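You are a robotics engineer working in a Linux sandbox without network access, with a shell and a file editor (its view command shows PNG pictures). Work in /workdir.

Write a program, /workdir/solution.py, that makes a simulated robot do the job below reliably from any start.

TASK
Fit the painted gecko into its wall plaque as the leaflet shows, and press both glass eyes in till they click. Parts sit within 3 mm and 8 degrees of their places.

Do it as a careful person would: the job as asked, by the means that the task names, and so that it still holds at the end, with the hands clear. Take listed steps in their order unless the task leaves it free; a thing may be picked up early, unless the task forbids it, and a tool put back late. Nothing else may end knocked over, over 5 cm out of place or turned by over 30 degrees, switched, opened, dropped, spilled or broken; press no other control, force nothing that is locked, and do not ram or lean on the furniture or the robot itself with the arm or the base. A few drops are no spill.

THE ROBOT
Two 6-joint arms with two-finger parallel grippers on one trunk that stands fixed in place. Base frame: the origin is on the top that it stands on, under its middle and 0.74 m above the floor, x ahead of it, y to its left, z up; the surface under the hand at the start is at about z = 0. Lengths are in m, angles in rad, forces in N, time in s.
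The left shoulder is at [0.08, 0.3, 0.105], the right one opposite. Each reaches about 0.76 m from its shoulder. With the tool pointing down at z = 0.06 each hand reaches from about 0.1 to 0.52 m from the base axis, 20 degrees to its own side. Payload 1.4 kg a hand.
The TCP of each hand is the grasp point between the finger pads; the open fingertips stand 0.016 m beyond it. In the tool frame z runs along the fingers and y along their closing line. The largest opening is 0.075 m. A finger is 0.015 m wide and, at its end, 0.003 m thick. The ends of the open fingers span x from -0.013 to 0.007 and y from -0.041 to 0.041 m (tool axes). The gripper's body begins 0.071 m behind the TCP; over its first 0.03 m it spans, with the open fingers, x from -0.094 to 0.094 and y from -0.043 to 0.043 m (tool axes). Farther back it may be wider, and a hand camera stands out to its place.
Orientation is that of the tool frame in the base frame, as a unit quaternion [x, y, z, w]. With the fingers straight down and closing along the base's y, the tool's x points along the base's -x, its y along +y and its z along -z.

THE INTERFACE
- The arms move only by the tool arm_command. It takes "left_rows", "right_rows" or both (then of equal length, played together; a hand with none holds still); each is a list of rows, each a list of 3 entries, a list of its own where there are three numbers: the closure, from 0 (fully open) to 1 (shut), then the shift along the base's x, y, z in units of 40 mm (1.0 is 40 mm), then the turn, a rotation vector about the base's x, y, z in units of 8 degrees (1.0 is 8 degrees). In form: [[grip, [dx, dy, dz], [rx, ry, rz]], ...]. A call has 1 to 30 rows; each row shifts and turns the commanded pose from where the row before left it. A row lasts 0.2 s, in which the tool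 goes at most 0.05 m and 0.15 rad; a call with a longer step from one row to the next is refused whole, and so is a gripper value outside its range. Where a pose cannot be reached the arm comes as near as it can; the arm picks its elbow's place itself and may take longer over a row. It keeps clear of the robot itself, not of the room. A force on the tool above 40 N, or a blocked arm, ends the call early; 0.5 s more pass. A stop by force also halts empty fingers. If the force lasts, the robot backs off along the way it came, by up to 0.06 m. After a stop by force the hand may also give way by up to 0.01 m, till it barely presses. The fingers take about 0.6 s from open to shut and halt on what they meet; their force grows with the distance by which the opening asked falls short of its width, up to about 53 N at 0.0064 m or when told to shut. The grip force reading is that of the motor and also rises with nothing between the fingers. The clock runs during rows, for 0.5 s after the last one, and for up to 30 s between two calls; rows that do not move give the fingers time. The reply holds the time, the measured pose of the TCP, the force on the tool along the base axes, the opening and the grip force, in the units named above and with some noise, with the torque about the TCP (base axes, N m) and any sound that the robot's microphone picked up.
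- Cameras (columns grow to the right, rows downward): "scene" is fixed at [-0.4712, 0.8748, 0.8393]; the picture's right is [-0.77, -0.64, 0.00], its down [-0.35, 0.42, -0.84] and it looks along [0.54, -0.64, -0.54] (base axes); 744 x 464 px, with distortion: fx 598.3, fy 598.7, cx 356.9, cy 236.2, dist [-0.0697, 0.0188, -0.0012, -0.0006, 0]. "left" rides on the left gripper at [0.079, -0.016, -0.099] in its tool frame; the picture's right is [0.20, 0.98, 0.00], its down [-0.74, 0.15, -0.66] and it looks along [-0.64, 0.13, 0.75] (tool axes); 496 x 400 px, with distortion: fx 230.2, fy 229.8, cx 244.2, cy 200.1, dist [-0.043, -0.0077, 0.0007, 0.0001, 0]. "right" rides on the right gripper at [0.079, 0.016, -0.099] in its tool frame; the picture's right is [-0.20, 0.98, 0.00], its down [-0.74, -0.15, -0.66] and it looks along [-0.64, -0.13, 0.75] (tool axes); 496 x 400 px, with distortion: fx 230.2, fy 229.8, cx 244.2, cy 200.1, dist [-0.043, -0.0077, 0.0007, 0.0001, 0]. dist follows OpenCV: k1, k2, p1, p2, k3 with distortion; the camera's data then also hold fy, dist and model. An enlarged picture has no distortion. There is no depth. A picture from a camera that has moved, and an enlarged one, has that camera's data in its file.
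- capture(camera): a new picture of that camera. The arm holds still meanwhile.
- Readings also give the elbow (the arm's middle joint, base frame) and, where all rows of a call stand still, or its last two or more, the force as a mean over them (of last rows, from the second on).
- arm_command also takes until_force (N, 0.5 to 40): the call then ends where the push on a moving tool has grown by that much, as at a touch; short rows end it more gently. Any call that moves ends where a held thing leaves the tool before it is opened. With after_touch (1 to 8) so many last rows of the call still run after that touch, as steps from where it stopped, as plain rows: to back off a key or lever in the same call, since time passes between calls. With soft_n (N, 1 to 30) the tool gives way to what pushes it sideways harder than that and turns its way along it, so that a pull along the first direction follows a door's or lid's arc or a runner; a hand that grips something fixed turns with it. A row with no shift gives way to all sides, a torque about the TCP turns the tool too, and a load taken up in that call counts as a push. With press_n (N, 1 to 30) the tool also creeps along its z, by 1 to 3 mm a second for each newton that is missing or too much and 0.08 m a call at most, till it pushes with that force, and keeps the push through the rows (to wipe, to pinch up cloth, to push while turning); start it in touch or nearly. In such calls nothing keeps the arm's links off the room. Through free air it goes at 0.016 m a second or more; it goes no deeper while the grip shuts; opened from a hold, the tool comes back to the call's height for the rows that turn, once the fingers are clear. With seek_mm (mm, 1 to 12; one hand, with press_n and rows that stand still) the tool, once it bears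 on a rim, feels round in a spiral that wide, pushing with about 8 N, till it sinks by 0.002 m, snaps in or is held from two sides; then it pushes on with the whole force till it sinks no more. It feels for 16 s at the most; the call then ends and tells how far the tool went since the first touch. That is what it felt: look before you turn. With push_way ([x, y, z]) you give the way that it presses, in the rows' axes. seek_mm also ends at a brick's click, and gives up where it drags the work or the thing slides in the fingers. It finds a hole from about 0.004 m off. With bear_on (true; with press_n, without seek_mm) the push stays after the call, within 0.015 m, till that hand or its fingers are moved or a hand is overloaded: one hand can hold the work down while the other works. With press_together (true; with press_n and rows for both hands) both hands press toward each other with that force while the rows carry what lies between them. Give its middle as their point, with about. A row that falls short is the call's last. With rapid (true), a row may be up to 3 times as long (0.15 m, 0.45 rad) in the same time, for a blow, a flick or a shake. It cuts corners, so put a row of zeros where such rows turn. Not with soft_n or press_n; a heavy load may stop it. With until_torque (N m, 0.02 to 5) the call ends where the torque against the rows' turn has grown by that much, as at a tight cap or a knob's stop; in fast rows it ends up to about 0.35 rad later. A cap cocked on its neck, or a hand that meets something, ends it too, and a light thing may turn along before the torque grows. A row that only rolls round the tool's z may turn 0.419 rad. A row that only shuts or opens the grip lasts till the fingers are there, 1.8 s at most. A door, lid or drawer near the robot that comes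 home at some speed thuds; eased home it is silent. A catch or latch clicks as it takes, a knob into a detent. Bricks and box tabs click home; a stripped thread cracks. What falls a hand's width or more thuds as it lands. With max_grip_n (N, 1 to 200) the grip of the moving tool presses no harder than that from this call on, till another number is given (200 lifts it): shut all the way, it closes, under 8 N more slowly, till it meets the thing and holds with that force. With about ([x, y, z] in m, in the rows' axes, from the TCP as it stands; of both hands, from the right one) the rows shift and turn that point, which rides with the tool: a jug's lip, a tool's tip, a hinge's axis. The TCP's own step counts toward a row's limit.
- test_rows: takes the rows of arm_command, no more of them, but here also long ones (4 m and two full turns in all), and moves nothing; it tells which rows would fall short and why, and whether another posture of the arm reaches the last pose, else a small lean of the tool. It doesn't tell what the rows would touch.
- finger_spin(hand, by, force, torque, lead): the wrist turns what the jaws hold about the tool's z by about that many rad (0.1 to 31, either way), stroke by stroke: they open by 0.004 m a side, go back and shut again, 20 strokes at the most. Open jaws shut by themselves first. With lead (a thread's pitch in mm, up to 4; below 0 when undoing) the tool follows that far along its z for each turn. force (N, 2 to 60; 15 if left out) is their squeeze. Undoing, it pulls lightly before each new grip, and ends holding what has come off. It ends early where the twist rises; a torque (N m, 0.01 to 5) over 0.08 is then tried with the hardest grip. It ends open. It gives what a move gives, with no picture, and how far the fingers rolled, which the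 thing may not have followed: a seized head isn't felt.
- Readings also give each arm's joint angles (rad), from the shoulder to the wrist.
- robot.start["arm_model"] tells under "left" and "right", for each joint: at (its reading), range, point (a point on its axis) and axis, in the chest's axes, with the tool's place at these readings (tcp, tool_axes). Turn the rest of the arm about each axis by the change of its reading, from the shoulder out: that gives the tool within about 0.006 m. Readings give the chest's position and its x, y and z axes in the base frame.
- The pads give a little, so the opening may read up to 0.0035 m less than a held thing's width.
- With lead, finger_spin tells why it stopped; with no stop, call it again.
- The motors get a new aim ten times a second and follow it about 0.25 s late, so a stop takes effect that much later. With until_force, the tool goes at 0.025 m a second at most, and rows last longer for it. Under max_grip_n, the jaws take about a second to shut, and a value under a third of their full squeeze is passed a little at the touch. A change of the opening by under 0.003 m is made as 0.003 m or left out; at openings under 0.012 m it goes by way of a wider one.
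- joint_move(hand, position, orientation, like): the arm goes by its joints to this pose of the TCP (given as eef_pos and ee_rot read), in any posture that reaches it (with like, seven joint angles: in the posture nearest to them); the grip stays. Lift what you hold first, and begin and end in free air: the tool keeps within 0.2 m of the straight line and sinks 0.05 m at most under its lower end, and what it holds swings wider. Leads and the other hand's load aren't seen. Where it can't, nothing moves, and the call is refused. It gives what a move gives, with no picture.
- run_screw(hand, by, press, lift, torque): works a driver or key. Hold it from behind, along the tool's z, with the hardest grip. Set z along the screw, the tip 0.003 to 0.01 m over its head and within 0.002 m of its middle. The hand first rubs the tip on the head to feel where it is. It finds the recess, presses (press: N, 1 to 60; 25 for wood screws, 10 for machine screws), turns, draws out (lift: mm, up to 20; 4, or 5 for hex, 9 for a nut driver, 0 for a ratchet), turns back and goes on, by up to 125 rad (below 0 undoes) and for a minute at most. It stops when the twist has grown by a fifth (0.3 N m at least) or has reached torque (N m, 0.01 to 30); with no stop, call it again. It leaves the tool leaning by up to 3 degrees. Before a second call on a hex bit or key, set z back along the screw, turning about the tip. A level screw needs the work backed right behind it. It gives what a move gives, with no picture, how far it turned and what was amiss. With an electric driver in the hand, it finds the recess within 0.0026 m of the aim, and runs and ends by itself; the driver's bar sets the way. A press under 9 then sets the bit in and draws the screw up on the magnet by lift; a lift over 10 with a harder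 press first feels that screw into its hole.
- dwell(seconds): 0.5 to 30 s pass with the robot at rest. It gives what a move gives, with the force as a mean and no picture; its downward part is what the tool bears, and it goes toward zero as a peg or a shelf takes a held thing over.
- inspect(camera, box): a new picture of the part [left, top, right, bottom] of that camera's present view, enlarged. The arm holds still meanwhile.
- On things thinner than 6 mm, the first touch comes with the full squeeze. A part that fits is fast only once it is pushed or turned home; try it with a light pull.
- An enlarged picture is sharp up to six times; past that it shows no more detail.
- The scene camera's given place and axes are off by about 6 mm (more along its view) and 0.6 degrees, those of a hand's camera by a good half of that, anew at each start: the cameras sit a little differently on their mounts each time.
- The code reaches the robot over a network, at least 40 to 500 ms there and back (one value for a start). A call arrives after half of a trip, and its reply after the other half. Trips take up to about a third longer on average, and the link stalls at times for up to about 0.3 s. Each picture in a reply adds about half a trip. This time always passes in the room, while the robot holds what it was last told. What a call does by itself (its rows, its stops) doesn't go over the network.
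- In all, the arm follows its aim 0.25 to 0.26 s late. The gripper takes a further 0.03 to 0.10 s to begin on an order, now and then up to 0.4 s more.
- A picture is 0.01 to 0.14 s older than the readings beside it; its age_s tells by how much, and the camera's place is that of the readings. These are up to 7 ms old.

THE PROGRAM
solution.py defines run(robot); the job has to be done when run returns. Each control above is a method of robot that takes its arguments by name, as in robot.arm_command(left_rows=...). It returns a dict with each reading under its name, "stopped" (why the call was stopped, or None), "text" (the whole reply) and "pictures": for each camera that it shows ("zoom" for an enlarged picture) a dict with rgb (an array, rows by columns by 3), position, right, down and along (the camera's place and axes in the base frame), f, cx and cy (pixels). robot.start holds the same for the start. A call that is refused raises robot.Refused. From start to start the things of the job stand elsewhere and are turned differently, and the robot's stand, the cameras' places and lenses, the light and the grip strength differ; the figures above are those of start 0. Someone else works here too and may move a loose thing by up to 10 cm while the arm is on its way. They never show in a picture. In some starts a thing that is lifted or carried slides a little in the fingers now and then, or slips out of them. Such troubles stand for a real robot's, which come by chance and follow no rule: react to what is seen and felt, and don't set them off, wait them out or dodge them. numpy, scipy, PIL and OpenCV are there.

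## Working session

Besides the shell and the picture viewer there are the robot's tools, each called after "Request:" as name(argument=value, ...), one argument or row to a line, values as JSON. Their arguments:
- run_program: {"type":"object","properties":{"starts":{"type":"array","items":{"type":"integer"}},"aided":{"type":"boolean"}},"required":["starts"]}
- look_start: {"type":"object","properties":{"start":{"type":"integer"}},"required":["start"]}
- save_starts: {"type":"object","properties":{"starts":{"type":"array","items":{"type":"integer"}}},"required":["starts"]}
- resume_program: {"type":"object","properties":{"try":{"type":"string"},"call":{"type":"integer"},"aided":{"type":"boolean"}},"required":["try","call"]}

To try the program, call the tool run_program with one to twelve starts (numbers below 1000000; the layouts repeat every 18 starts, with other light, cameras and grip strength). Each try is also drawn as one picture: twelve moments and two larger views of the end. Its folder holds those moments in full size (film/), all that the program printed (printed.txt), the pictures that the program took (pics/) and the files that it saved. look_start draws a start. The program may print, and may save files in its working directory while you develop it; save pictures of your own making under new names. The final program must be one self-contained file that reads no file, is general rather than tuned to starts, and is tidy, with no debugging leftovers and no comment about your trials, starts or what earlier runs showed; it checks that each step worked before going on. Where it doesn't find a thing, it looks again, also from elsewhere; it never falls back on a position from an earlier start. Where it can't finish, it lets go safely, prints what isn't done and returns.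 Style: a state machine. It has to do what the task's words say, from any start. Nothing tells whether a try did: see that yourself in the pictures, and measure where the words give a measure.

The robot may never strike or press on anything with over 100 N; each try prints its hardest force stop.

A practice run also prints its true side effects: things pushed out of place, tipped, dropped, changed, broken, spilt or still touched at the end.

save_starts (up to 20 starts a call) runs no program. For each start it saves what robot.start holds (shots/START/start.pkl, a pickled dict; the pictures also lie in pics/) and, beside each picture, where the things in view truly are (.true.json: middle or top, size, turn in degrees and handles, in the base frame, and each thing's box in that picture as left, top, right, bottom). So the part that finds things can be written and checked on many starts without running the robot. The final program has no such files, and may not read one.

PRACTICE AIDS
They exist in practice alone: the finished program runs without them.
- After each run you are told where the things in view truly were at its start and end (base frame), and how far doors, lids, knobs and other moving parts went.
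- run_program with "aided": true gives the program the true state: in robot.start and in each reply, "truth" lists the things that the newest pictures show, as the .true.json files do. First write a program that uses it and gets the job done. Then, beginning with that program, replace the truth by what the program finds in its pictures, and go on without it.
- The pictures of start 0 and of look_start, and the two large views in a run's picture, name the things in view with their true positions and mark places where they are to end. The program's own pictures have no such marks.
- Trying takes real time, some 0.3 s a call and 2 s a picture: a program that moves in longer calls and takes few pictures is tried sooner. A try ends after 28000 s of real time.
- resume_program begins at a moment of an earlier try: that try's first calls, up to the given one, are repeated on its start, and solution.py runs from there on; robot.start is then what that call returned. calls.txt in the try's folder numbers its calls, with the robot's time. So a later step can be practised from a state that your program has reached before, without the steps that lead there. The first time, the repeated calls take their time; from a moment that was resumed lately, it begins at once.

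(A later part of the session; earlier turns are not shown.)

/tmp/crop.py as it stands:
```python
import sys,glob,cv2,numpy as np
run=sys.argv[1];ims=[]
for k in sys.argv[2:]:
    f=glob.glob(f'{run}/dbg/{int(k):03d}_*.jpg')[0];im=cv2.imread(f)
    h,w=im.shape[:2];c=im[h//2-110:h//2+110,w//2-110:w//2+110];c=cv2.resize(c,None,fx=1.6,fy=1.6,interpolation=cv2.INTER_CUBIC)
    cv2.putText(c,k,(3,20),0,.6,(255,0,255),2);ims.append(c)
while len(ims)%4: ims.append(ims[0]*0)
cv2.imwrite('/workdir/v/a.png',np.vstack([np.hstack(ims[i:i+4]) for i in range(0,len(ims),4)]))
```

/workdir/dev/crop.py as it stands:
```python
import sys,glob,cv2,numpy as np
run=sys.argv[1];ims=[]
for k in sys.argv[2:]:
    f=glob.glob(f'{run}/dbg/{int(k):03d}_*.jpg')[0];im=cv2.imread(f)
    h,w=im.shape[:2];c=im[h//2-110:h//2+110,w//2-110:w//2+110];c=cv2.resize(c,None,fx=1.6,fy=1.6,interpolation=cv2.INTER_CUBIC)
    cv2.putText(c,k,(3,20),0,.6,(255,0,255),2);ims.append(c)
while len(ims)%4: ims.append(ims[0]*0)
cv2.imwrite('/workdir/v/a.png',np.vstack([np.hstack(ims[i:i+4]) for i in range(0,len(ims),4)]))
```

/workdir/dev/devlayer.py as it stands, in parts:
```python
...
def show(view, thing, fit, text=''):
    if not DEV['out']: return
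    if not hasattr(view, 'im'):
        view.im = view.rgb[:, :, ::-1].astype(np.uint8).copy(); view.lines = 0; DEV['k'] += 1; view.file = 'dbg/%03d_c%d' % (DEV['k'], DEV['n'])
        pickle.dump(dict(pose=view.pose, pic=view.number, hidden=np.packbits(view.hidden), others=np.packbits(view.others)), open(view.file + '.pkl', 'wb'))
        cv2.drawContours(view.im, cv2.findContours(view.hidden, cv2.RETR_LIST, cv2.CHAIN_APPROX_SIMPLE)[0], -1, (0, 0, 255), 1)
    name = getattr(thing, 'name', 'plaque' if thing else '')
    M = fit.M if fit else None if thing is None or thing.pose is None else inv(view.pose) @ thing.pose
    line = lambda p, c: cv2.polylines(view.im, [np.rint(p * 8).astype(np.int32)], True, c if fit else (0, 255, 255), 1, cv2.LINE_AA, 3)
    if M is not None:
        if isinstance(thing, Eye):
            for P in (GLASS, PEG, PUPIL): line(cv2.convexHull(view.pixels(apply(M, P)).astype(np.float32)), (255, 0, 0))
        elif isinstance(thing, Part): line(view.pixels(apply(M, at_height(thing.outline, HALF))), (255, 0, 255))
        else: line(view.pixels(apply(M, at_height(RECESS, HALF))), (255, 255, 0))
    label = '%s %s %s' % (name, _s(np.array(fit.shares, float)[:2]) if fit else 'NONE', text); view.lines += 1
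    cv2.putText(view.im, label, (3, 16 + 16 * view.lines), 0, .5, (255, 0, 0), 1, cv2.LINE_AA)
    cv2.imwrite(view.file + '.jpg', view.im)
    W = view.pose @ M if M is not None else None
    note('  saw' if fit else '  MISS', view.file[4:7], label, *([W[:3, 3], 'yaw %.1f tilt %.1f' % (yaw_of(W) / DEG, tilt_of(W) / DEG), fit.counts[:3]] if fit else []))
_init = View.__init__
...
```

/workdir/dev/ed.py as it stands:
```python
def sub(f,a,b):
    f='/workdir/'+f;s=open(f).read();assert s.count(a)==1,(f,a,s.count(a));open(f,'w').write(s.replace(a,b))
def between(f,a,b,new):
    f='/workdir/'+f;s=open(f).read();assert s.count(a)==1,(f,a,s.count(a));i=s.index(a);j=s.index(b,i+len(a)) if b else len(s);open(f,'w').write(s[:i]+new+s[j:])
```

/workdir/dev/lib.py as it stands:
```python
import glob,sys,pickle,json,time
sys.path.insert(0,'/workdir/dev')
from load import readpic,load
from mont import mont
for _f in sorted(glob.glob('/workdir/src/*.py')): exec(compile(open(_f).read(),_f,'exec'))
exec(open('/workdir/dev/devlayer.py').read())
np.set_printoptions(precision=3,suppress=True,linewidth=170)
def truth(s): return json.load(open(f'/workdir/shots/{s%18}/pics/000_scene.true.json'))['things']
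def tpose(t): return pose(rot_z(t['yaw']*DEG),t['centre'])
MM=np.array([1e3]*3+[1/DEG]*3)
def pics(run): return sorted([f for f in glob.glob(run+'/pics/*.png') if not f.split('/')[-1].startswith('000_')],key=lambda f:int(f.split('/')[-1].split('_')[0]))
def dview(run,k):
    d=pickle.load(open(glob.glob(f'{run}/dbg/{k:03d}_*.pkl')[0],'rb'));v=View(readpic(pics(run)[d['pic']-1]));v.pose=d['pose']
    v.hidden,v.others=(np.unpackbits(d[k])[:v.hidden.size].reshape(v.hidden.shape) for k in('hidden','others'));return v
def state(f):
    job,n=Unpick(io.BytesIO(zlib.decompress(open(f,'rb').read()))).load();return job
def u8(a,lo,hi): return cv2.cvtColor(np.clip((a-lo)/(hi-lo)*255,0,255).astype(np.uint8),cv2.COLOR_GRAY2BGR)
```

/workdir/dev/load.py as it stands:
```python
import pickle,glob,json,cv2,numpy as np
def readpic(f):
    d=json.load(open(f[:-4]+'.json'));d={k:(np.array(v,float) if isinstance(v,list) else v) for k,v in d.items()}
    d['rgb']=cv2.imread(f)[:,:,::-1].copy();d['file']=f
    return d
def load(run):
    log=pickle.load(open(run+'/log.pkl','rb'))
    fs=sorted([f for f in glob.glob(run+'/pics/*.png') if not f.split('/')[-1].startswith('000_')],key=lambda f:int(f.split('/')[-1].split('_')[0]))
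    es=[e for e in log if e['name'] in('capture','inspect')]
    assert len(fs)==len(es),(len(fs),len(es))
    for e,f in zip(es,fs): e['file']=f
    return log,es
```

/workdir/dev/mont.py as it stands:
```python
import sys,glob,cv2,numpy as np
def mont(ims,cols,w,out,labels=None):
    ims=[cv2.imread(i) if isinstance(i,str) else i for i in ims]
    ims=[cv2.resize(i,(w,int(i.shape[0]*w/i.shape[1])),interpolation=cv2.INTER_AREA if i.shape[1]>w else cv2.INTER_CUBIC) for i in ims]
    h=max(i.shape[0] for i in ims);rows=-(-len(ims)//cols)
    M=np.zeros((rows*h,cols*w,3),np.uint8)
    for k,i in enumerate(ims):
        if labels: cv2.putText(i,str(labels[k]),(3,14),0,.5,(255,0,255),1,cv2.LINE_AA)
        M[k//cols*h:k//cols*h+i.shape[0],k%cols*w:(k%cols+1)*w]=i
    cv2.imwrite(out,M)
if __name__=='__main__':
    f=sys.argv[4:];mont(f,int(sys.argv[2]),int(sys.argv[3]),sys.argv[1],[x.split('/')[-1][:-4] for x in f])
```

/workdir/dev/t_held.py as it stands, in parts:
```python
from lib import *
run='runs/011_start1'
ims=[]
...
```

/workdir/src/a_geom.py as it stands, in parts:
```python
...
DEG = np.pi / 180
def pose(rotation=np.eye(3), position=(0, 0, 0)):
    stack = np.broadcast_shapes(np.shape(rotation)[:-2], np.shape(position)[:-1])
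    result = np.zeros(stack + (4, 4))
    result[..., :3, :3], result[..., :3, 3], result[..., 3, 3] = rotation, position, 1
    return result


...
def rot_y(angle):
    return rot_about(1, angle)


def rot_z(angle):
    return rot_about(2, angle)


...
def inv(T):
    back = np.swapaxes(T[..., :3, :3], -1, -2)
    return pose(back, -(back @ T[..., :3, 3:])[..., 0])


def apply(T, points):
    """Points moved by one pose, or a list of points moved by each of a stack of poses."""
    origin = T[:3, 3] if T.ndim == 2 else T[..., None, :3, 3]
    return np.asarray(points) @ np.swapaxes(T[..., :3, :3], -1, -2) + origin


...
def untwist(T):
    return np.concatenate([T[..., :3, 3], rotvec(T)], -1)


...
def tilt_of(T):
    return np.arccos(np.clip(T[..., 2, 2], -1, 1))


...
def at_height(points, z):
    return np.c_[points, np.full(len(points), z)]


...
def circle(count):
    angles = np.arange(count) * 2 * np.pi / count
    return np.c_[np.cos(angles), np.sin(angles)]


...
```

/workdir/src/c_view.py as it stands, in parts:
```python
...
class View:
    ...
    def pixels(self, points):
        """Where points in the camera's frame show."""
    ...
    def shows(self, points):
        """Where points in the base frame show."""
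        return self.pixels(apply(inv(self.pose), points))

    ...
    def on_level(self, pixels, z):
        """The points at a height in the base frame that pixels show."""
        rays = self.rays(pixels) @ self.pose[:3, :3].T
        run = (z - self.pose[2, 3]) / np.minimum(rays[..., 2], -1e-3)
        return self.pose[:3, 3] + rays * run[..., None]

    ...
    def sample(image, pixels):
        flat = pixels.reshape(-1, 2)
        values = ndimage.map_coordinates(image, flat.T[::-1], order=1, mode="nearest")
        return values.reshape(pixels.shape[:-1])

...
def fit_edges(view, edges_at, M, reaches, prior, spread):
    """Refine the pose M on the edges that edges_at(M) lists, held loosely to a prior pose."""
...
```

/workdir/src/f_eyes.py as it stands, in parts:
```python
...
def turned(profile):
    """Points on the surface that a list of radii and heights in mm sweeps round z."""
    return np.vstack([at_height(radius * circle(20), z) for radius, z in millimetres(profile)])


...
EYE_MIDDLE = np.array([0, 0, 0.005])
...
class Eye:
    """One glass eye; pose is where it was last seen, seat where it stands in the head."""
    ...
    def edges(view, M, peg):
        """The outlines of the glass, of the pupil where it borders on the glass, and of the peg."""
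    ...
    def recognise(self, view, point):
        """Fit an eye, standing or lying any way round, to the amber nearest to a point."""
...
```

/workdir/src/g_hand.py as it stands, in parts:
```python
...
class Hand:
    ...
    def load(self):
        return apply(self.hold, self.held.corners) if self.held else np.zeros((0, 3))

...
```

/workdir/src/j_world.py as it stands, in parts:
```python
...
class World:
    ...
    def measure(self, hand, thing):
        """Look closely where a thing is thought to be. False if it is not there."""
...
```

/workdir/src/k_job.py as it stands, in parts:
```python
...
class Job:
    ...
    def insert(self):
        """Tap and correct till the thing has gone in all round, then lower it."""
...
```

Request:
resume_program(
  try="012_start1",
  call=370,
  aided=true,
)

```text
start 1: the program ran to its end; ended at 549 s after 120 calls; force stops 0; side effects: none; picture: runs/013_start1/film.png
truly, at the start (base frame, m): gecko plaque middle [0.32, 0.0, 0.008], turned -90.0 degrees; gecko body middle [0.305, 0.388, 0.018], turned 85.0 degrees; gecko head middle [0.175, -0.194, 0.016], turned -43.0 degrees; thick tail piece middle [0.174, -0.418, 0.008], turned -8.0 degrees; curled tail piece middle [0.162, 0.198, 0.014], turned 155.0 degrees; right front leg middle [0.358, -0.377, 0.018], turned -157.0 degrees; left front leg middle [0.335, 0.254, 0.018], turned -105.0 degrees; right hind leg middle [0.2, 0.305, 0.018], turned -136.0 degrees; left hind leg middle [0.303, -0.256, 0.018], turned -60.0 degrees; glass eye middle [0.41, 0.275, 0.021], turned -90.0 degrees; glass eye middle [0.189, 0.43, 0.006], turned -39.0 degrees; left gecko board middle [0.31, 0.295, 0.009], turned -90.0 degrees; right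 gecko board middle [0.31, -0.295, 0.005], turned -90.0 degrees; gecko leaflet middle [0.572, -0.023, 0.133], turned -91.0 degrees
truly, at the end (base frame, m): gecko plaque middle [0.32, 0.0, 0.008], turned -90.0 degrees; gecko body middle [0.318, 0.03, 0.018], turned -90.0 degrees; gecko head middle [0.327, 0.111, 0.018], turned -91.0 degrees; thick tail piece middle [0.323, -0.066, 0.018], turned -90.0 degrees; curled tail piece middle [0.284, -0.098, 0.018], turned -90.0 degrees; right front leg middle [0.366, 0.067, 0.018], turned -90.0 degrees; left front leg middle [0.278, 0.087, 0.018], turned -90.0 degrees; left hind leg middle [0.279, -0.02, 0.018], turned -90.0 degrees; glass eye middle [0.318, 0.11, 0.03], turned -139.0 degrees; glass eye middle [0.339, 0.11, 0.029], turned -172.0 degrees; left gecko board middle [0.31, 0.295, 0.009], turned -90.0 degrees; gecko leaflet middle [0.572, -0.023, 0.133], turned -91.0 degrees; right gecko board middle [0.31, -0.295, 0.005], turned -90.0 degrees
379 t435 ground [-0.25 -0.66 2.11] [-0.80 -0.30 5.50]
393 t452 TAPS eye left 2
395 t454 FELT {} 0.0030
409 t472 HEARD [heard: snap]
409 t472 pressed 16 [-0.20 -0.62 -3.91] [2.60 2.70 13.70] True
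477 t534 TAPS eye left 1
479 t536 FELT {} 0.0002
490 t549 Traceback (most recent call last):
  File "solution.py", line 2390, in dev_run
    globals().get('experiment', Job.run)(job)
    ~~~~~~~~~~~~~~~~~~~~~~~~~~~~~~~~~~~~^^^^^
  File "solution.py", line 1957, in run
    self.state = getattr(self, self.state.name.lower())()
                 ~~~~~~~~~~~~~~~~~~~~~~~~~~~~~~~~~~~~~~^^
  File "solution.py", line 2252, in press
    hand, tool = self.planner().pressing()
                 ~~~~~~~~~~~~^^
  File "solution.py", line 1969, in planner
    seats = world.head.pose @ pose(position=world.free_sockets())[:, None] @ yaws(36)
                              ~~~~^^^^^^^^^^^^^^^^^^^^^^^^^^^^^^^
  File "solution.py", line 31, in pose
    result[..., :3, :3], result[..., :3, 3], result[..., 3, 3] = rotation, position, 1
                         ~~~~~~^^^^^^^^^^^^
ValueError: could not broadcast input array from shape (0,) into shape (3,)

490 t549 end: calls 490 pics 38 real 142 attempts [1 1 2 2 1 1 1 2 7 2]
```

```bash
cd /workdir; cut -c1-175 runs/013_start1/log.txt | awk '$1>=383' | grep -v "^.* == \(CHOOSE\|APPROACH\)" | head -175
```

```text
383 t438 go left [0.3267 0.1180 0.0791] 3
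384 t444 == ALIGN eye
385 t444   saw 004 eye [0.94 0.00]  [0.3364 0.1196 0.0658] yaw -168.0 tilt 0.2 [17 0 22]
385 t444 hold change [-0.02 -0.00 0.21 0.22 0.04 -0.00]
385 t444   saw 004 plaque [1.00 1.00]  [0.3174 0.0088 0.0078] yaw -88.7 tilt 0.4 [2 3 84]
385 t444 offset [-2.75 0.86 39.56 0.08 -0.13 0.65] F [0.40 0.60 -1.30] lag [-0.2975 0.6105 0.3924]
387 t446   saw 005 eye [0.83 0.00]  [0.3344 0.1206 0.0494] yaw -168.5 tilt 0.8 [18 0 22]
387 t446 hold change [-0.01 0.05 0.11 -0.14 0.05 -0.00]
387 t446 offset [-0.87 -0.56 23.18 0.14 0.45 0.19] F [-0.40 -0.10 0.70] lag [-0.90 0.07 -3.60]
388 t448 == INSERT eye
389 t448   saw 006 eye [0.94 0.00]  [0.3326 0.1201 0.0357] yaw -168.7 tilt 0.6 [18 0 22]
389 t448 hold change [0.00 0.01 0.01 -0.11 0.08 -0.00]
389 t448 offset [1.05 -0.34 9.39 -0.26 0.15 0.03] F [1.10 -2.90 1.90] lag [0.22 0.22 -3.31]
391 t450   saw 007 eye [0.94 0.00]  [0.3369 0.1183 0.0324] yaw -168.4 tilt 1.0 [17 0 22]
391 t450 hold change [0.01 0.03 -0.02 -0.34 0.08 -0.00]
391 t450 offset [-2.75 2.30 6.16 0.19 0.64 0.25] F [-0.30 -0.30 1.60] lag [-2.76 1.96 -7.47]
393 t452   MISS 008 eye NONE 
393 t452 offset [0.44 -1.31 4.12 -0.09 -0.09 -0.01] F [-0.70 -0.50 1.40] lag [-2.27 0.70 -5.37]
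393 t452 TAPS eye left 2
393 t452 == FEEL eye
394 t454 FEEL {} [-2.80 0.50 6.60] time_s: 453.6 | left_eef_pos: [0.3264, 0.1019, 0.0476] | left_ee_rot: [-0.068, 0.893, 0.028, 0.444] | left_force: [-2.8, 0.5, 6.6] | left_me
395 t454   MISS 009 eye NONE 
395 t454 offset [-0.24 -1.04 3.03 0.20 0.30 -0.01] F [-2.80 0.50 6.60] lag [0.0000 0.0000 0.0000]
395 t454 FELT {} 0.0030
395 t454 == RELEASE eye
399 t460 == CHECK eye
400 t460   saw 010 head [0.99 1.00]  [0.3225 0.1203 0.0178] yaw -88.2 tilt 0.3 [90 34]
400 t460   saw 010 eye [1.00 1.00]  [0.3344 0.1201 0.0272] yaw -88.3 tilt 0.3 [59 6 0]
400 t460 EYE [0.03 0.00 1.32 0.03 0.07 -0.00] [59 6 0] [1.00 1.00 0.00]
400 t460 == PRESS eye
401 t460 go left [0.3345 0.1213 0.0737] 3
403 t464   saw 011 plaque [1.00 1.00]  [0.3176 0.0079 0.0083] yaw -88.5 tilt 0.1 [7 11 30]
403 t464 press offset [0.52 -1.11 22.56]
405 t466   saw 012 plaque [1.00 0.94]  [0.3175 0.0079 0.0084] yaw -88.6 tilt 0.2 [9 17 36]
405 t466 press offset [0.35 0.54 10.77]
407 t468 touch [0.10 -0.18 -1.40] [1.40 0.30 3.10]
408 t470 pressed 8 [-0.34 -1.29 -1.99] [2.50 0.60 9.30] False
409 t472 HEARD [heard: snap]
409 t472 pressed 16 [-0.20 -0.62 -3.91] [2.60 2.70 13.70] True
411 t475 plan eye left final c0.3 lean0 w12 gap7
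412 t475 go left [0.3877 0.2639 0.0800] 1
414 t477   saw 013 eye [0.94 0.00] height 0.0264 [0.3966 0.2809 0.0251] yaw -116.5 tilt 95.8 [62 0 7]
414 t477 plan eye left stop(0.32,0.32) c2.7 lean0 w12 gap7
414 t477 == GRASP eye
416 t479   saw 014 eye [0.80 0.00] height 0.0259 [0.4001 0.2896 0.0234] yaw 82.4 tilt 122.7 [61 0 24]
416 t479 correction [-1.12 0.04 0.00 -0.00 0.00 167.54]
417 t482 plan eye left stop(0.44,0.04) c12.0 lean-12 w12 gap7
418 t482 go left [0.3922 0.2599 0.0789] 1
420 t483   saw 015 eye [1.00 1.00] height 0.0254 [0.3988 0.2808 0.0234] yaw 3.3 tilt 5.0 [64 20 0]
420 t483 plan eye left final c0.3 lean0 w12 gap7
421 t483 go left [0.3928 0.2606 0.0800] 1
423 t485   saw 016 eye [0.97 0.00] height 0.0240 [0.3983 0.2809 0.0238] yaw -102.9 tilt 95.9 [61 0 8]
423 t485 plan eye left stop(0.44,0.04) c11.9 lean-12 w12 gap7
424 t485 go left [0.3940 0.2595 0.0789] 1
426 t487   saw 017 eye [1.00 1.00] height 0.0249 [0.3992 0.2809 0.0234] yaw 3.5 tilt 4.8 [63 20 0]
426 t487 plan eye left final c0.3 lean0 w12 gap7
426 t487 == GRASP eye
428 t489   saw 018 eye [0.90 0.00] height 0.0247 [0.3978 0.2809 0.0238] yaw -102.1 tilt 92.4 [61 0 10]
428 t489 correction [-13.64 2.10 12.73 79.51 57.80 79.12]
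429 t491 plan eye left stop(0.44,0.04) c11.9 lean-12 w12 gap7
430 t491 go left [0.3932 0.2597 0.0789] 1
432 t493   saw 019 eye [1.00 1.00] height 0.0250 [0.3993 0.2814 0.0234] yaw 3.5 tilt 4.7 [63 20 0]
432 t493 plan eye left final c0.3 lean0 w12 gap7
433 t493 go left [0.3930 0.2612 0.0800] 1
435 t495   saw 020 eye [0.94 0.00] height 0.0251 [0.3985 0.2804 0.0242] yaw -103.3 tilt 96.4 [62 0 8]
435 t495 plan eye left stop(0.44,0.04) c11.9 lean-12 w12 gap7
436 t495 go left [0.3940 0.2593 0.0789] 1
438 t497   saw 021 eye [1.00 1.00] height 0.0251 [0.3993 0.2809 0.0234] yaw 2.2 tilt 4.9 [64 20 0]
438 t497 plan eye left final c0.3 lean0 w12 gap7
438 t497 == GRASP eye
440 t499   saw 022 eye [0.76 0.00] height 0.0249 [0.3992 0.2822 0.0229] yaw -86.9 tilt 114.8 [66 0 0]
440 t499 correction [-12.23 4.78 12.73 83.53 46.39 68.78]
441 t501 plan eye left stop(0.44,0.04) c12.0 lean-12 w12 gap7
442 t501 go left [0.3999 0.2584 0.0789] 1
444 t503   saw 023 eye [1.00 1.00] height 0.0246 [0.4000 0.2811 0.0233] yaw 2.4 tilt 4.7 [62 20 0]
444 t503 plan eye left final c0.3 lean0 w12 gap7
445 t503 go left [0.3993 0.2600 0.0800] 1
447 t505   saw 024 eye [1.00 1.00] height 0.0253 [0.4001 0.2815 0.0251] yaw -1.5 tilt 4.1 [69 24 0]
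447 t505 plan eye left final c0.2 lean0 w12 gap7
447 t505 == GRASP eye
449 t507   saw 025 eye [0.96 0.00] height 0.0247 [0.4000 0.2803 0.0266] yaw -76.5 tilt 114.4 [69 0 0]
449 t507 correction [-12.66 2.64 12.58 71.36 61.92 64.12]
450 t509 plan eye left stop(0.44,0.04) c12.0 lean0 w12 gap7
451 t509 go left [0.4028 0.2599 0.0778] 1
453 t510   saw 026 eye [0.99 1.00] height 0.0269 [0.4004 0.2803 0.0241] yaw 1.1 tilt 3.8 [69 24 0]
453 t510 plan eye left final c0.3 lean0 w12 gap7
453 t510 == GRASP eye
455 t512   saw 027 eye [0.83 0.00] height 0.0260 [0.3983 0.2895 0.0234] yaw 106.7 tilt 111.7 [52 5 18]
455 t512 correction [10.62 -2.83 12.58 62.45 -75.58 -78.27]
456 t514 plan eye left stop(0.44,0.04) c12.0 lean-0 w12 gap7
457 t514 go left [0.4039 0.2603 0.0778] 1
459 t516   saw 028 eye [1.00 1.00] height 0.0253 [0.4005 0.2805 0.0239] yaw 4.9 tilt 3.8 [69 24 0]
459 t516 plan eye left final c0.3 lean0 w12 gap7
459 t516 == GRASP eye
461 t518   saw 029 eye [0.99 1.00] height 0.0266 [0.4001 0.2821 0.0237] yaw 1.3 tilt 4.1 [69 24 0]
461 t518 correction [-1.28 0.22 0.00 0.00 0.00 0.00]
465 t523 at pick [0.0371 0.3867 0.6965] [-0.36 -0.14 -0.70 0.07 0.03 -0.23]
466 t524 width 0.0109 0.0120
468 t526   MISS 030 eye NONE 
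468 t526 == CARRY eye
468 t526 onward left final c0.1 lean0 w12 gap0
469 t526 go left [0.3127 0.1187 0.0837] 1
470 t528 == ALIGN eye
471 t528   saw 031 eye [1.00 1.00]  [0.3151 0.1185 0.0686] yaw 51.9 tilt 0.3 [13 15 0]
471 t528 hold change [-0.03 0.11 -0.01 0.13 0.38 -0.00]
471 t528   saw 031 plaque [1.00 0.86]  [0.3174 0.0067 0.0085] yaw -88.7 tilt 0.4 [13 7 25]
471 t528 offset [1.66 -1.43 42.79 -0.09 -0.36 0.62] F [2.00 -1.60 0.70] lag [-2.16 0.57 -2.75]
473 t530   saw 032 eye [0.85 0.93]  [0.3129 0.1194 0.0470] yaw 50.9 tilt 1.9 [13 14 0]
473 t530 hold change [-0.28 0.12 -0.19 0.33 1.92 -0.00]
473 t530   saw 032 plaque [1.00 1.00]  [0.3175 0.0081 0.0074] yaw -88.6 tilt 0.5 [21 11 30]
473 t530 offset [0.17 0.39 21.34 -0.37 1.63 -0.56] F [0.20 -0.90 0.70] lag [-2.45 -0.81 -5.03]
474 t532 == INSERT eye
475 t532   saw 033 eye [0.85 0.94]  [0.3128 0.1187 0.0352] yaw 51.5 tilt 0.9 [13 16 0]
475 t532 hold change [-0.10 0.07 -0.07 0.02 0.73 0.00]
475 t532   saw 033 plaque [1.00 1.00]  [0.3178 0.0083 0.0077] yaw -88.5 tilt 0.4 [19 7 30]
475 t532 offset [-0.66 -0.10 9.43 0.15 0.55 -0.09] F [1.10 -1.10 0.40] lag [-2.38 -0.13 -5.18]
477 t534   saw 034 eye [0.92 0.94]  [0.3132 0.1193 0.0266] yaw 51.5 tilt 0.7 [13 17 0]
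477 t534 hold change [0.05 0.07 0.05 0.13 -0.25 0.00]
477 t534   saw 034 plaque [1.00 1.00]  [0.3175 0.0082 0.0082] yaw -88.6 tilt 0.5 [16 3 30]
477 t534 offset [0.19 -0.11 0.54 0.38 -0.07 0.12] F [1.80 -2.10 2.50] lag [-2.69 -0.07 -3.92]
477 t534 TAPS eye left 1
477 t534 == FEEL eye
478 t536 FEEL {} [1.90 -0.90 6.20] time_s: 535.7 | left_eef_pos: [0.317, 0.1029, 0.0437] | left_ee_rot: [-0.402, 0.915, -0.002, 0.036] | left_force: [1.9, -0.9, 6.2] | left_me
479 t536   saw 035 eye [0.85 0.89]  [0.3131 0.1186 0.0258] yaw 51.6 tilt 0.4 [13 18 0]
479 t536 hold change [0.03 0.00 0.04 -0.02 -0.33 -0.00]
479 t536   saw 035 plaque [1.00 1.00]  [0.3176 0.0079 0.0079] yaw -88.5 tilt 0.4 [16 3 30]
479 t536 offset [-0.12 -0.36 0.18 0.20 -0.28 0.12] F [1.90 -0.90 6.20] lag [0.0000 0.0000 0.0000]
479 t536 FELT {} 0.0002
479 t536 == RELEASE eye
483 t541 == CHECK eye
484 t541   saw 036 head [1.00 0.98]  [0.3219 0.1189 0.0176] yaw -88.7 tilt 0.8 [86 52]
484 t541   MISS 036 eye NONE 
485 t541 go left [0.3029 0.1288 0.0954] 1
487 t543   saw 037 head [0.99 0.96]  [0.3222 0.1188 0.0179] yaw -88.6 tilt 0.8 [88 54]
487 t543   MISS 037 eye NONE 
488 t543 go left [0.3396 0.1266 0.0910] 1
490 t549   saw 038 head [0.94 0.60]  [0.3220 0.1165 0.0175] yaw -88.7 tilt 0.4 [87 5]
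490 t549   saw 038 eye [0.80 1.00]  [0.3130 0.1162 0.0272] yaw -88.7 tilt 0.3 [59 12 0]
490 t549 EYE [-0.02 -0.01 1.58 0.12 0.04 0.00] [59 12 0] [0.80 1.00 0.00]
490 t549 == PRESS eye
490 t549 Traceback (most recent call last):
  File "solution.py", line 2390, in dev_run
    globals().get('experiment', Job.run)(job)
    ~~~~~~~~~~~~~~~~~~~~~~~~~~~~~~~~~~~~^^^^^
  File "solution.py", line 1957, in run
    self.state = getattr(self, self.state.name.lower())()
                 ~~~~~~~~~~~~~~~~~~~~~~~~~~~~~~~~~~~~~~^^
  File "solution.py", line 2252, in press
    hand, tool = self.planner().pressing()
                 ~~~~~~~~~~~~^^
  File "solution.py", line 1969, in planner
    seats = world.head.pose @ pose(position=world.free_sockets())[:, None] @ yaws(36)
                              ~~~~^^^^^^^^^^^^^^^^^^^^^^^^^^^^^^^
  File "solution.py", line 31, in pose
    result[..., :3, :3], result[..., :3, 3], result[..., 3, 3] = rotation, position, 1
                         ~~~~~~^^^^^^^^^^^^
ValueError: could not broadcast input array from shape (0,) into shape (3,)
490 t549 end: calls 490 pics 38 real 142 attempts [1 1 2 2 1 1 1 2 7 2]
490 t549 errors [1.89 0.51 0.86 1.52 -1.14 1.99] [-0.80 1.07 -1.84 0.00 0.16 -0.09] [0.47 2.09 -0.27 -0.05 -0.83 0.25] [1.11 0.42 0.36 -2.43 0.72 -0.42] [-1.47 -0.32 -2.55 -0.
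```

```bash
cd /workdir; python3 dev/crop.py runs/013_start1 13 14 15 16 22 25 27 29 30 36 37 8
```

```text
(no output)
```

View /workdir/v/a.png

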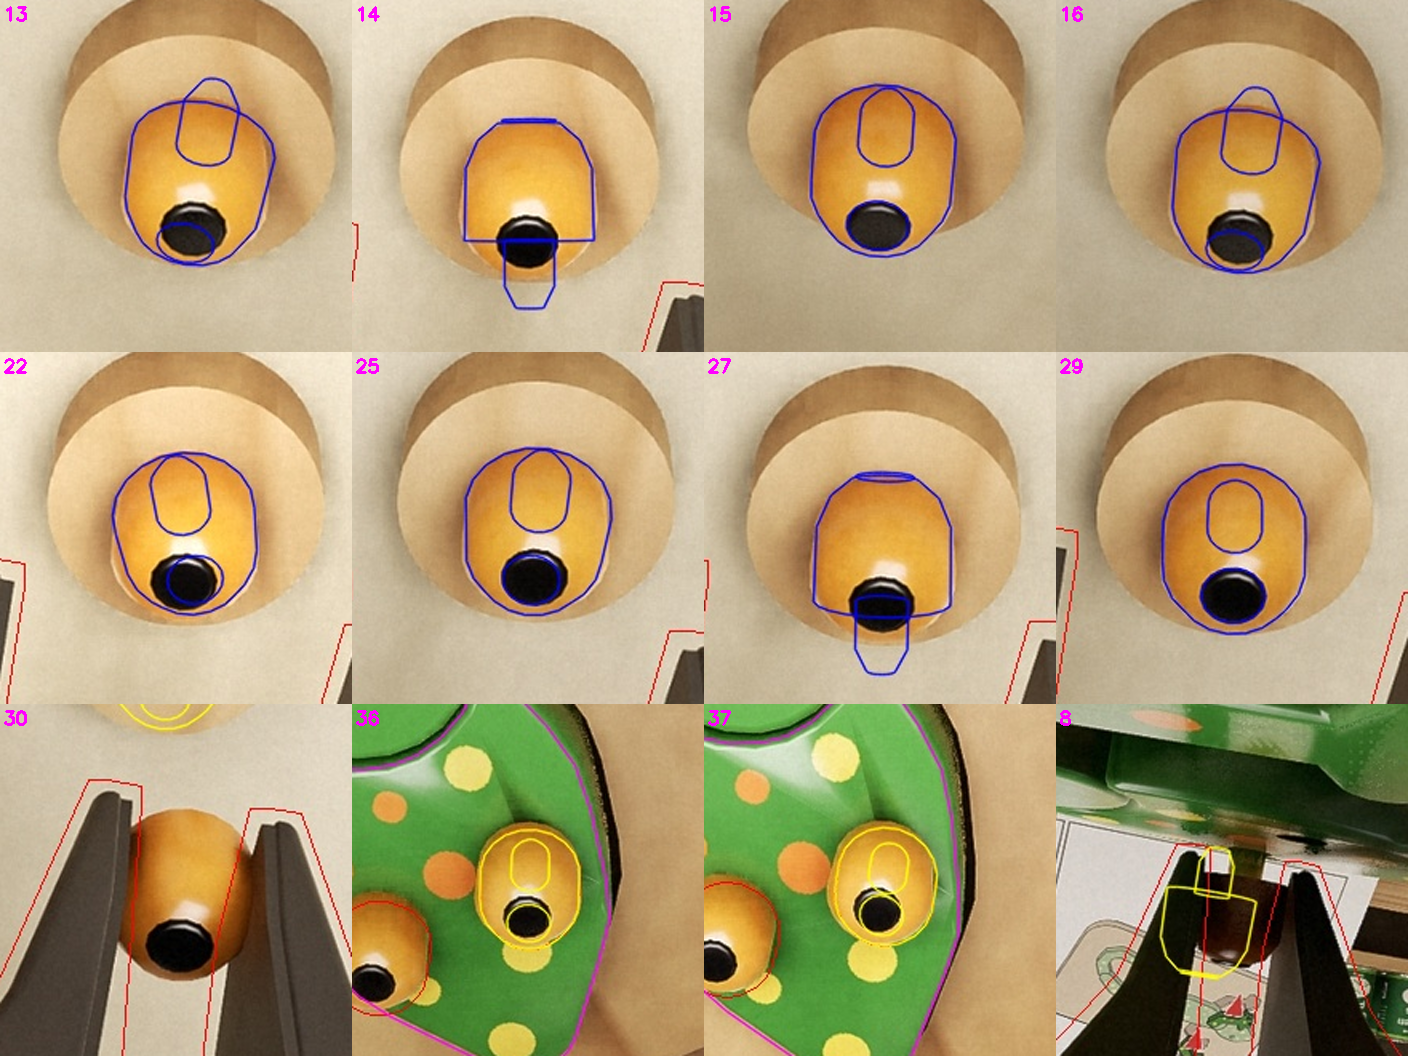

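```bash
cd /workdir; cat > /tmp/t.py <<'EOF'
from lib import *
class E(Eye):
    def refine(self, view, M, spread, peg=True):
        if peg: return None
        reaches = (0.003, 0.002, 0.0015, 0.001, 0.0007, 0.0007)
        fit = fit_edges(view, lambda M: self.edges(view, M, peg), M, reaches, M, spread)
        inside = view.pixels(apply(fit.M, EYE_MIDDLE + at_height(0.004 * circle(12), 0)))
        print(k,[int(c) for c in fit.counts],np.round(fit.shares,2),'amber %.2f'%np.median(view.sample(view.amber, inside)),'tilt %.1f'%(tilt_of(view.pose@fit.M)/DEG), untwist(inv(M)@fit.M)*MM)
        return fit
e=E()
for k in (13,14,15,16,18,22,25,27,29):
    v=dview('runs/013_start1',k);e.recognise(v,np.array([.3995,.281,.029]))
k=16;v=dview('runs/013_start1',k);c=v.shows(np.array([.3995,.281,.029])).astype(int)
ims=[]
for k in (16,22,36):
    v=dview('runs/013_start1',k);s=np.s_[110:290,160:340]
    ims.append(np.vstack([cv2.resize(a,None,fx=2.5,fy=2.5,interpolation=cv2.INTER_CUBIC) for a in (v.rgb[s][:,:,::-1].astype(np.uint8),u8(v.amber[s],0,.7))]))
cv2.imwrite('v/a.png',np.hstack(ims))
EOF
PYTHONPATH=dev python3 /tmp/t.py
```

```text
Traceback (most recent call last):
  File "/tmp/t.py", line 1, in <module>
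    from lib import *
  File "/workdir/dev/lib.py", line 3, in <module>
    from load import readpic,load
  File "/workdir/dev/load.py", line 1, in <module>
    import pickle,glob,json,cv2,numpy as np
ModuleNotFoundError: No module named 'cv2'
```

View /workdir/v/a.png

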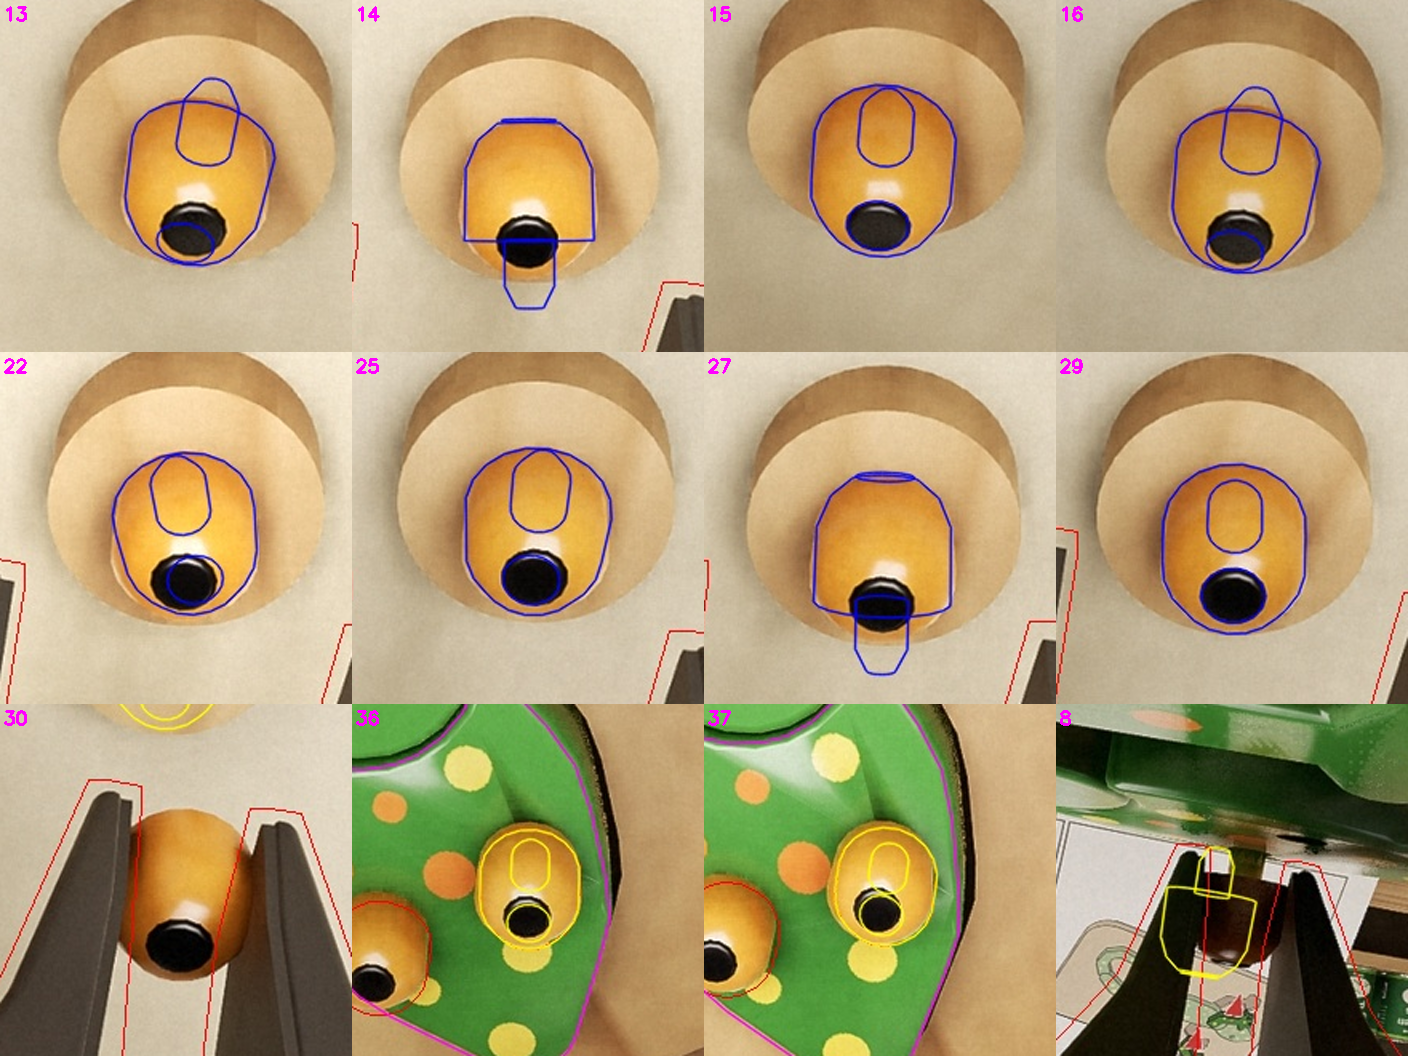

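```bash
cd /workdir; cp /tmp/t.py dev/t.py; python3 dev/t.py
```

```text
13 [67, 25, 0] [0.87 0.68 0.  ] amber 0.50 tilt 7.1 [ -4.336 -12.001  28.459   6.713  -2.432  -1.152]
14 [69, 24, 0] [1. 1. 0.] amber 0.49 tilt 4.3 [  6.435  19.092 -23.918   3.887  -1.86   -3.16 ]
15 [69, 24, 0] [1. 1. 0.] amber 0.50 tilt 15.0 [ -1.978 -13.031  21.479  14.788  -2.415  -1.028]
16 [63, 26, 0] [0.62 0.12 0.  ] amber 0.55 tilt 30.5 [-1.151 -7.2   20.612 30.358 -3.407  0.163]
18 [63, 20, 0] [1. 1. 0.] amber 0.53 tilt 6.6 [  1.776  18.194 -26.774  -6.206   2.158   0.803]
22 [63, 20, 0] [1. 1. 0.] amber 0.53 tilt 6.8 [  1.897  17.405 -25.316  -6.544   1.944   2.333]
25 [69, 24, 0] [1. 1. 0.] amber 0.52 tilt 3.6 [ -2.521  17.76  -20.689   3.541  -0.396   0.707]
27 [69, 24, 0] [1. 1. 0.] amber 0.53 tilt 3.9 [ -2.493  15.452 -17.217   3.89   -0.078   3.915]
29 [69, 24, 0] [1. 1. 0.] amber 0.52 tilt 4.1 [ -7.523  17.12  -21.894   3.922   1.042   3.053]
```

```bash
cd /workdir; ls runs/013_start1/pics | grep png | head -5;  ls runs/013_start1/pics | grep -c png; ls runs/012_start1/pics | grep png | head -5; ls runs/012_start1/pics | grep -c png
```

```text
412_zoom.png
415_zoom.png
417_zoom.png
425_zoom.png
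428_zoom.png
39
000_left.png
000_right.png
000_scene.png
001_scene.png
002_zoom.png
198
```

```bash
cd /workdir; python3 - <<'EOF'
import sys; sys.path.insert(0,'/workdir/dev')
from ed import *
between('dev/lib.py',"def pics(run):","def dview",'''def pics(run):
    n=lambda f:int(f.split('/')[-1].split('_')[0]);fs=sorted(glob.glob(run+'/pics/*.png'),key=n)
    return [f for f in fs if n(f)>n(fs[0])]
''')
EOF
python3 dev/t.py
```

```text
13 [66, 26, 0] [0.65 0.12 0.  ] amber 0.49 tilt 24.3 [  5.227  15.604 -18.167  24.144   2.43   -0.901]
14 [66, 26, 0] [0.62 0.12 0.  ] amber 0.49 tilt 23.6 [  3.664  13.649 -16.518  23.55    1.473   0.299]
15 [64, 21, 0] [1. 1. 0.] amber 0.52 tilt 5.1 [ 0.551  4.979 -0.611  4.926 -1.189  0.017]
16 [69, 24, 0] [1. 1. 0.] amber 0.52 tilt 4.2 [ 0.193  3.718  0.835  4.188 -0.651 -1.669]
18 [69, 24, 0] [1. 1. 0.] amber 0.49 tilt 3.6 [-0.215  4.555 -0.727  3.616 -0.223  2.436]
22 [64, 26, 0] [0.83 0.12 0.  ] amber 0.51 tilt 37.4 [-0.379 -0.074 10.22  36.836 -6.296  2.314]
25 [68, 24, 0] [1. 1. 0.] amber 0.49 tilt 3.5 [-1.527  4.072 -0.655  3.448  0.499  3.389]
27 [69, 24, 0] [1. 1. 0.] amber 0.52 tilt 3.7 [-1.393  4.059 -0.463  3.633  0.481  1.04 ]
29 [69, 24, 0] [1. 1. 0.] amber 0.54 tilt 4.1 [-2.235  3.321 -0.141  3.845  1.495  1.346]
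```

View /workdir/v/a.png

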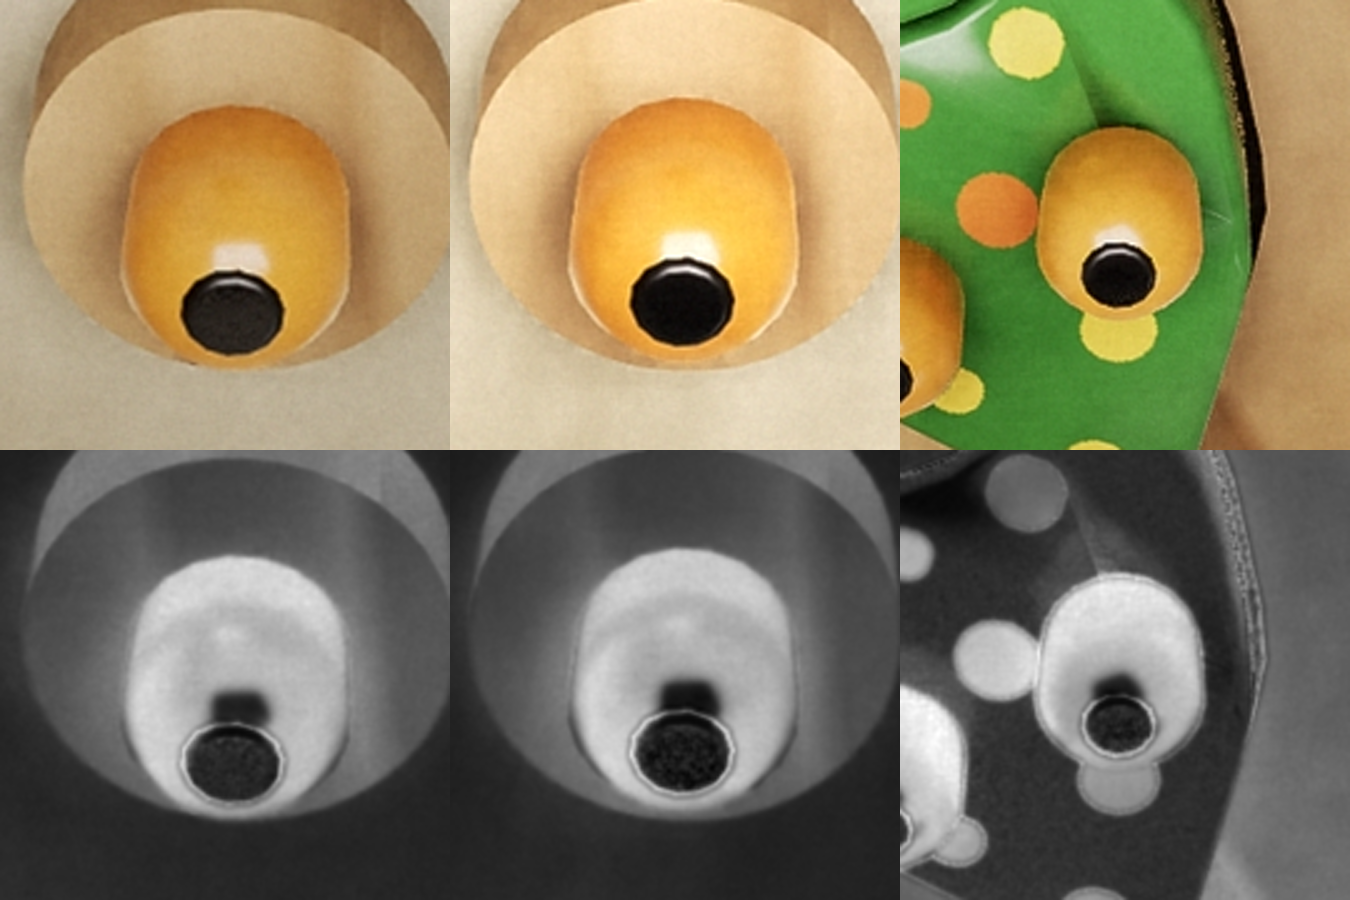

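```bash
cd /workdir; cat > dev/t_eyemodel.py <<'EOF'
from lib import *
import lib
from scipy.optimize import minimize
e=Eye();data=[]
for r,ks,p in(('013_start1',(15,16,18,25,27,29),[.3995,.281,.029]),('012_start2',(102,104,109,118,135,133),[.52,.45,.008]),('012_start1',(110,111),[.1753,.428,.008]),('011_start1',(42,47,64),None)):
    for k in ks:
        v=dview('runs/'+r,k);f=e.recognise(v,np.array(p) if p else v.on_level(v.size/2,.008));T=v.pose@f.M;st=tilt_of(T)<.7
        ax=np.eye(3) if st else rot_z(np.arctan2(-T[1,2],-T[0,2]))@rot_y(-89*DEG)
        M=inv(v.pose)@pose(ax,apply(T,EYE_MIDDLE)-ax@EYE_MIDDLE);data.append([v,M,st,k])
def setm(x):
    lib.GLASS=turned("6,0 %f,6.5 %f,9 %f,%f"%tuple(x[:4]));lib.PUPIL=turned("%f,%f %f,%f"%(x[4],x[5],x[4],x[6]));lib.PEG=turned("2.3,0 2.3,%f 1.3,%f"%(-x[7]+1.2,-x[7]))
def cost(x,verbose=False):
    setm(x);tot=0
    for d in data:
        v,M,st,k=d
        sp=(.02,.02,.02,.002,.002,.002) if st else (.02,.02,.02,.2,.002,.002)
        f=fit_edges(v,lambda M:e.edges(v,M,not st),M,(.001,.0007,.0007),M,sp);row=[]
        for g,w in zip(e.edges(v,f.M,not st),(1,1,.5)):
            P,ac,fo,hit=g.measure(v,f.M,.0008)
            if not hit.any(): row.append(0);continue
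            er=((v.pixels(apply(f.M,P))-fo)*ac).sum(1)[hit]*f.M[2,3]/v.focal[0]*1e3;row.append(np.sqrt(np.minimum(er**2,.25).mean()));tot+=w*row[-1]**2*(1 if g.sigma==.6 else .4)
        if verbose: print(k,st,np.round(row,2),'tilt %.1f'%(tilt_of(v.pose@f.M)/DEG),'z %.1f'%(apply(v.pose@f.M,EYE_MIDDLE)[2]*1e3))
    return tot
x0=np.array([5.8,4.7,2.9,10.5,2.5,10.3,10.9,6.2]);print(cost(x0,True))
r=minimize(cost,x0,method='Nelder-Mead',options=dict(maxfev=160,initial_simplex=np.r_[[x0],x0+.3*np.eye(8)]));print(r.x,cost(r.x,True))
EOF
time python3 dev/t_eyemodel.py; python3 -c "
import json;print([t for t in json.load(open('shots/1/pics/000_scene.true.json'))['things'] if 'eye' in t['name']])"
```

```text
15 True [0.11 0.1  0.  ] tilt 0.2 z 26.2
16 True [0.13 0.1  0.  ] tilt 0.3 z 26.5
18 True [0.11 0.1  0.  ] tilt 0.3 z 26.1
25 True [0.1 0.1 0. ] tilt 0.3 z 26.2
27 True [0.1 0.1 0. ] tilt 0.3 z 26.3
29 True [0.13 0.1  0.  ] tilt 0.3 z 25.8
102 False [0.12 0.05 0.28] tilt 88.9 z 11.0
104 False [0.18 0.03 0.31] tilt 88.9 z 18.1
109 False [0.22 0.04 0.18] tilt 89.1 z 9.7
118 False [0.19 0.   0.16] tilt 88.9 z 9.3
135 False [0.16 0.05 0.19] tilt 88.9 z 13.8
133 False [0.2  0.   0.31] tilt 89.1 z 10.6
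110 False [0.15 0.   0.18] tilt 89.1 z 11.7
111 False [0.18 0.   0.26] tilt 88.9 z 11.5
42 False [0.15 0.14 0.  ] tilt 88.4 z 12.2
47 False [0.21 0.12 0.  ] tilt 89.0 z 14.9
64 False [0.16 0.   0.21] tilt 88.9 z 16.3
0.5628859173589594
15 True [0.09 0.04 0.  ] tilt 0.1 z 24.1
16 True [0.1  0.03 0.  ] tilt 0.0 z 23.8
18 True [0.09 0.03 0.  ] tilt 0.0 z 23.7
25 True [0.08 0.04 0.  ] tilt 0.1 z 23.7
27 True [0.09 0.03 0.  ] tilt 0.0 z 23.9
29 True [0.1  0.03 0.  ] tilt 0.1 z 23.5
102 False [0.11 0.02 0.13] tilt 88.9 z 9.1
104 False [0.16 0.03 0.19] tilt 88.9 z 15.7
109 False [0.2  0.03 0.25] tilt 89.0 z 10.0
118 False [0.16 0.   0.14] tilt 88.8 z 9.1
135 False [0.12 0.02 0.18] tilt 88.9 z 12.6
133 False [0.18 0.   0.17] tilt 89.2 z 9.9
110 False [0.1 0.  0.2] tilt 89.1 z 10.1
111 False [0.14 0.   0.16] tilt 88.9 z 10.9
42 False [0.12 0.13 0.  ] tilt 88.5 z 10.9
47 False [0.16 0.1  0.  ] tilt 89.0 z 12.2
64 False [0.14 0.   0.24] tilt 88.9 z 13.8
[ 5.948  4.841  2.26  10.758  2.679 10.56  10.935  5.858] 0.36702067340936384
[{'name': 'glass eye', 'centre': [0.41, 0.275, 0.021], 'size': [0.012, 0.012, 0.017], 'yaw': -90.0, 'tilt': 0, 'foot_top_z': [0.012, 0.029], 'box': [234, 273, 240, 280]}, {'name': 'glass eye', 'centre': [0.189, 0.43, 0.006], 'size': [0.012, 0.012, 0.017], 'yaw': -39.0, 'tilt': 88, 'foot_top_z': [0.0, 0.013], 'box': [252, 382, 259, 391]}]
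real	0m32.818s
user	0m32.891s
sys	0m0.104s
```

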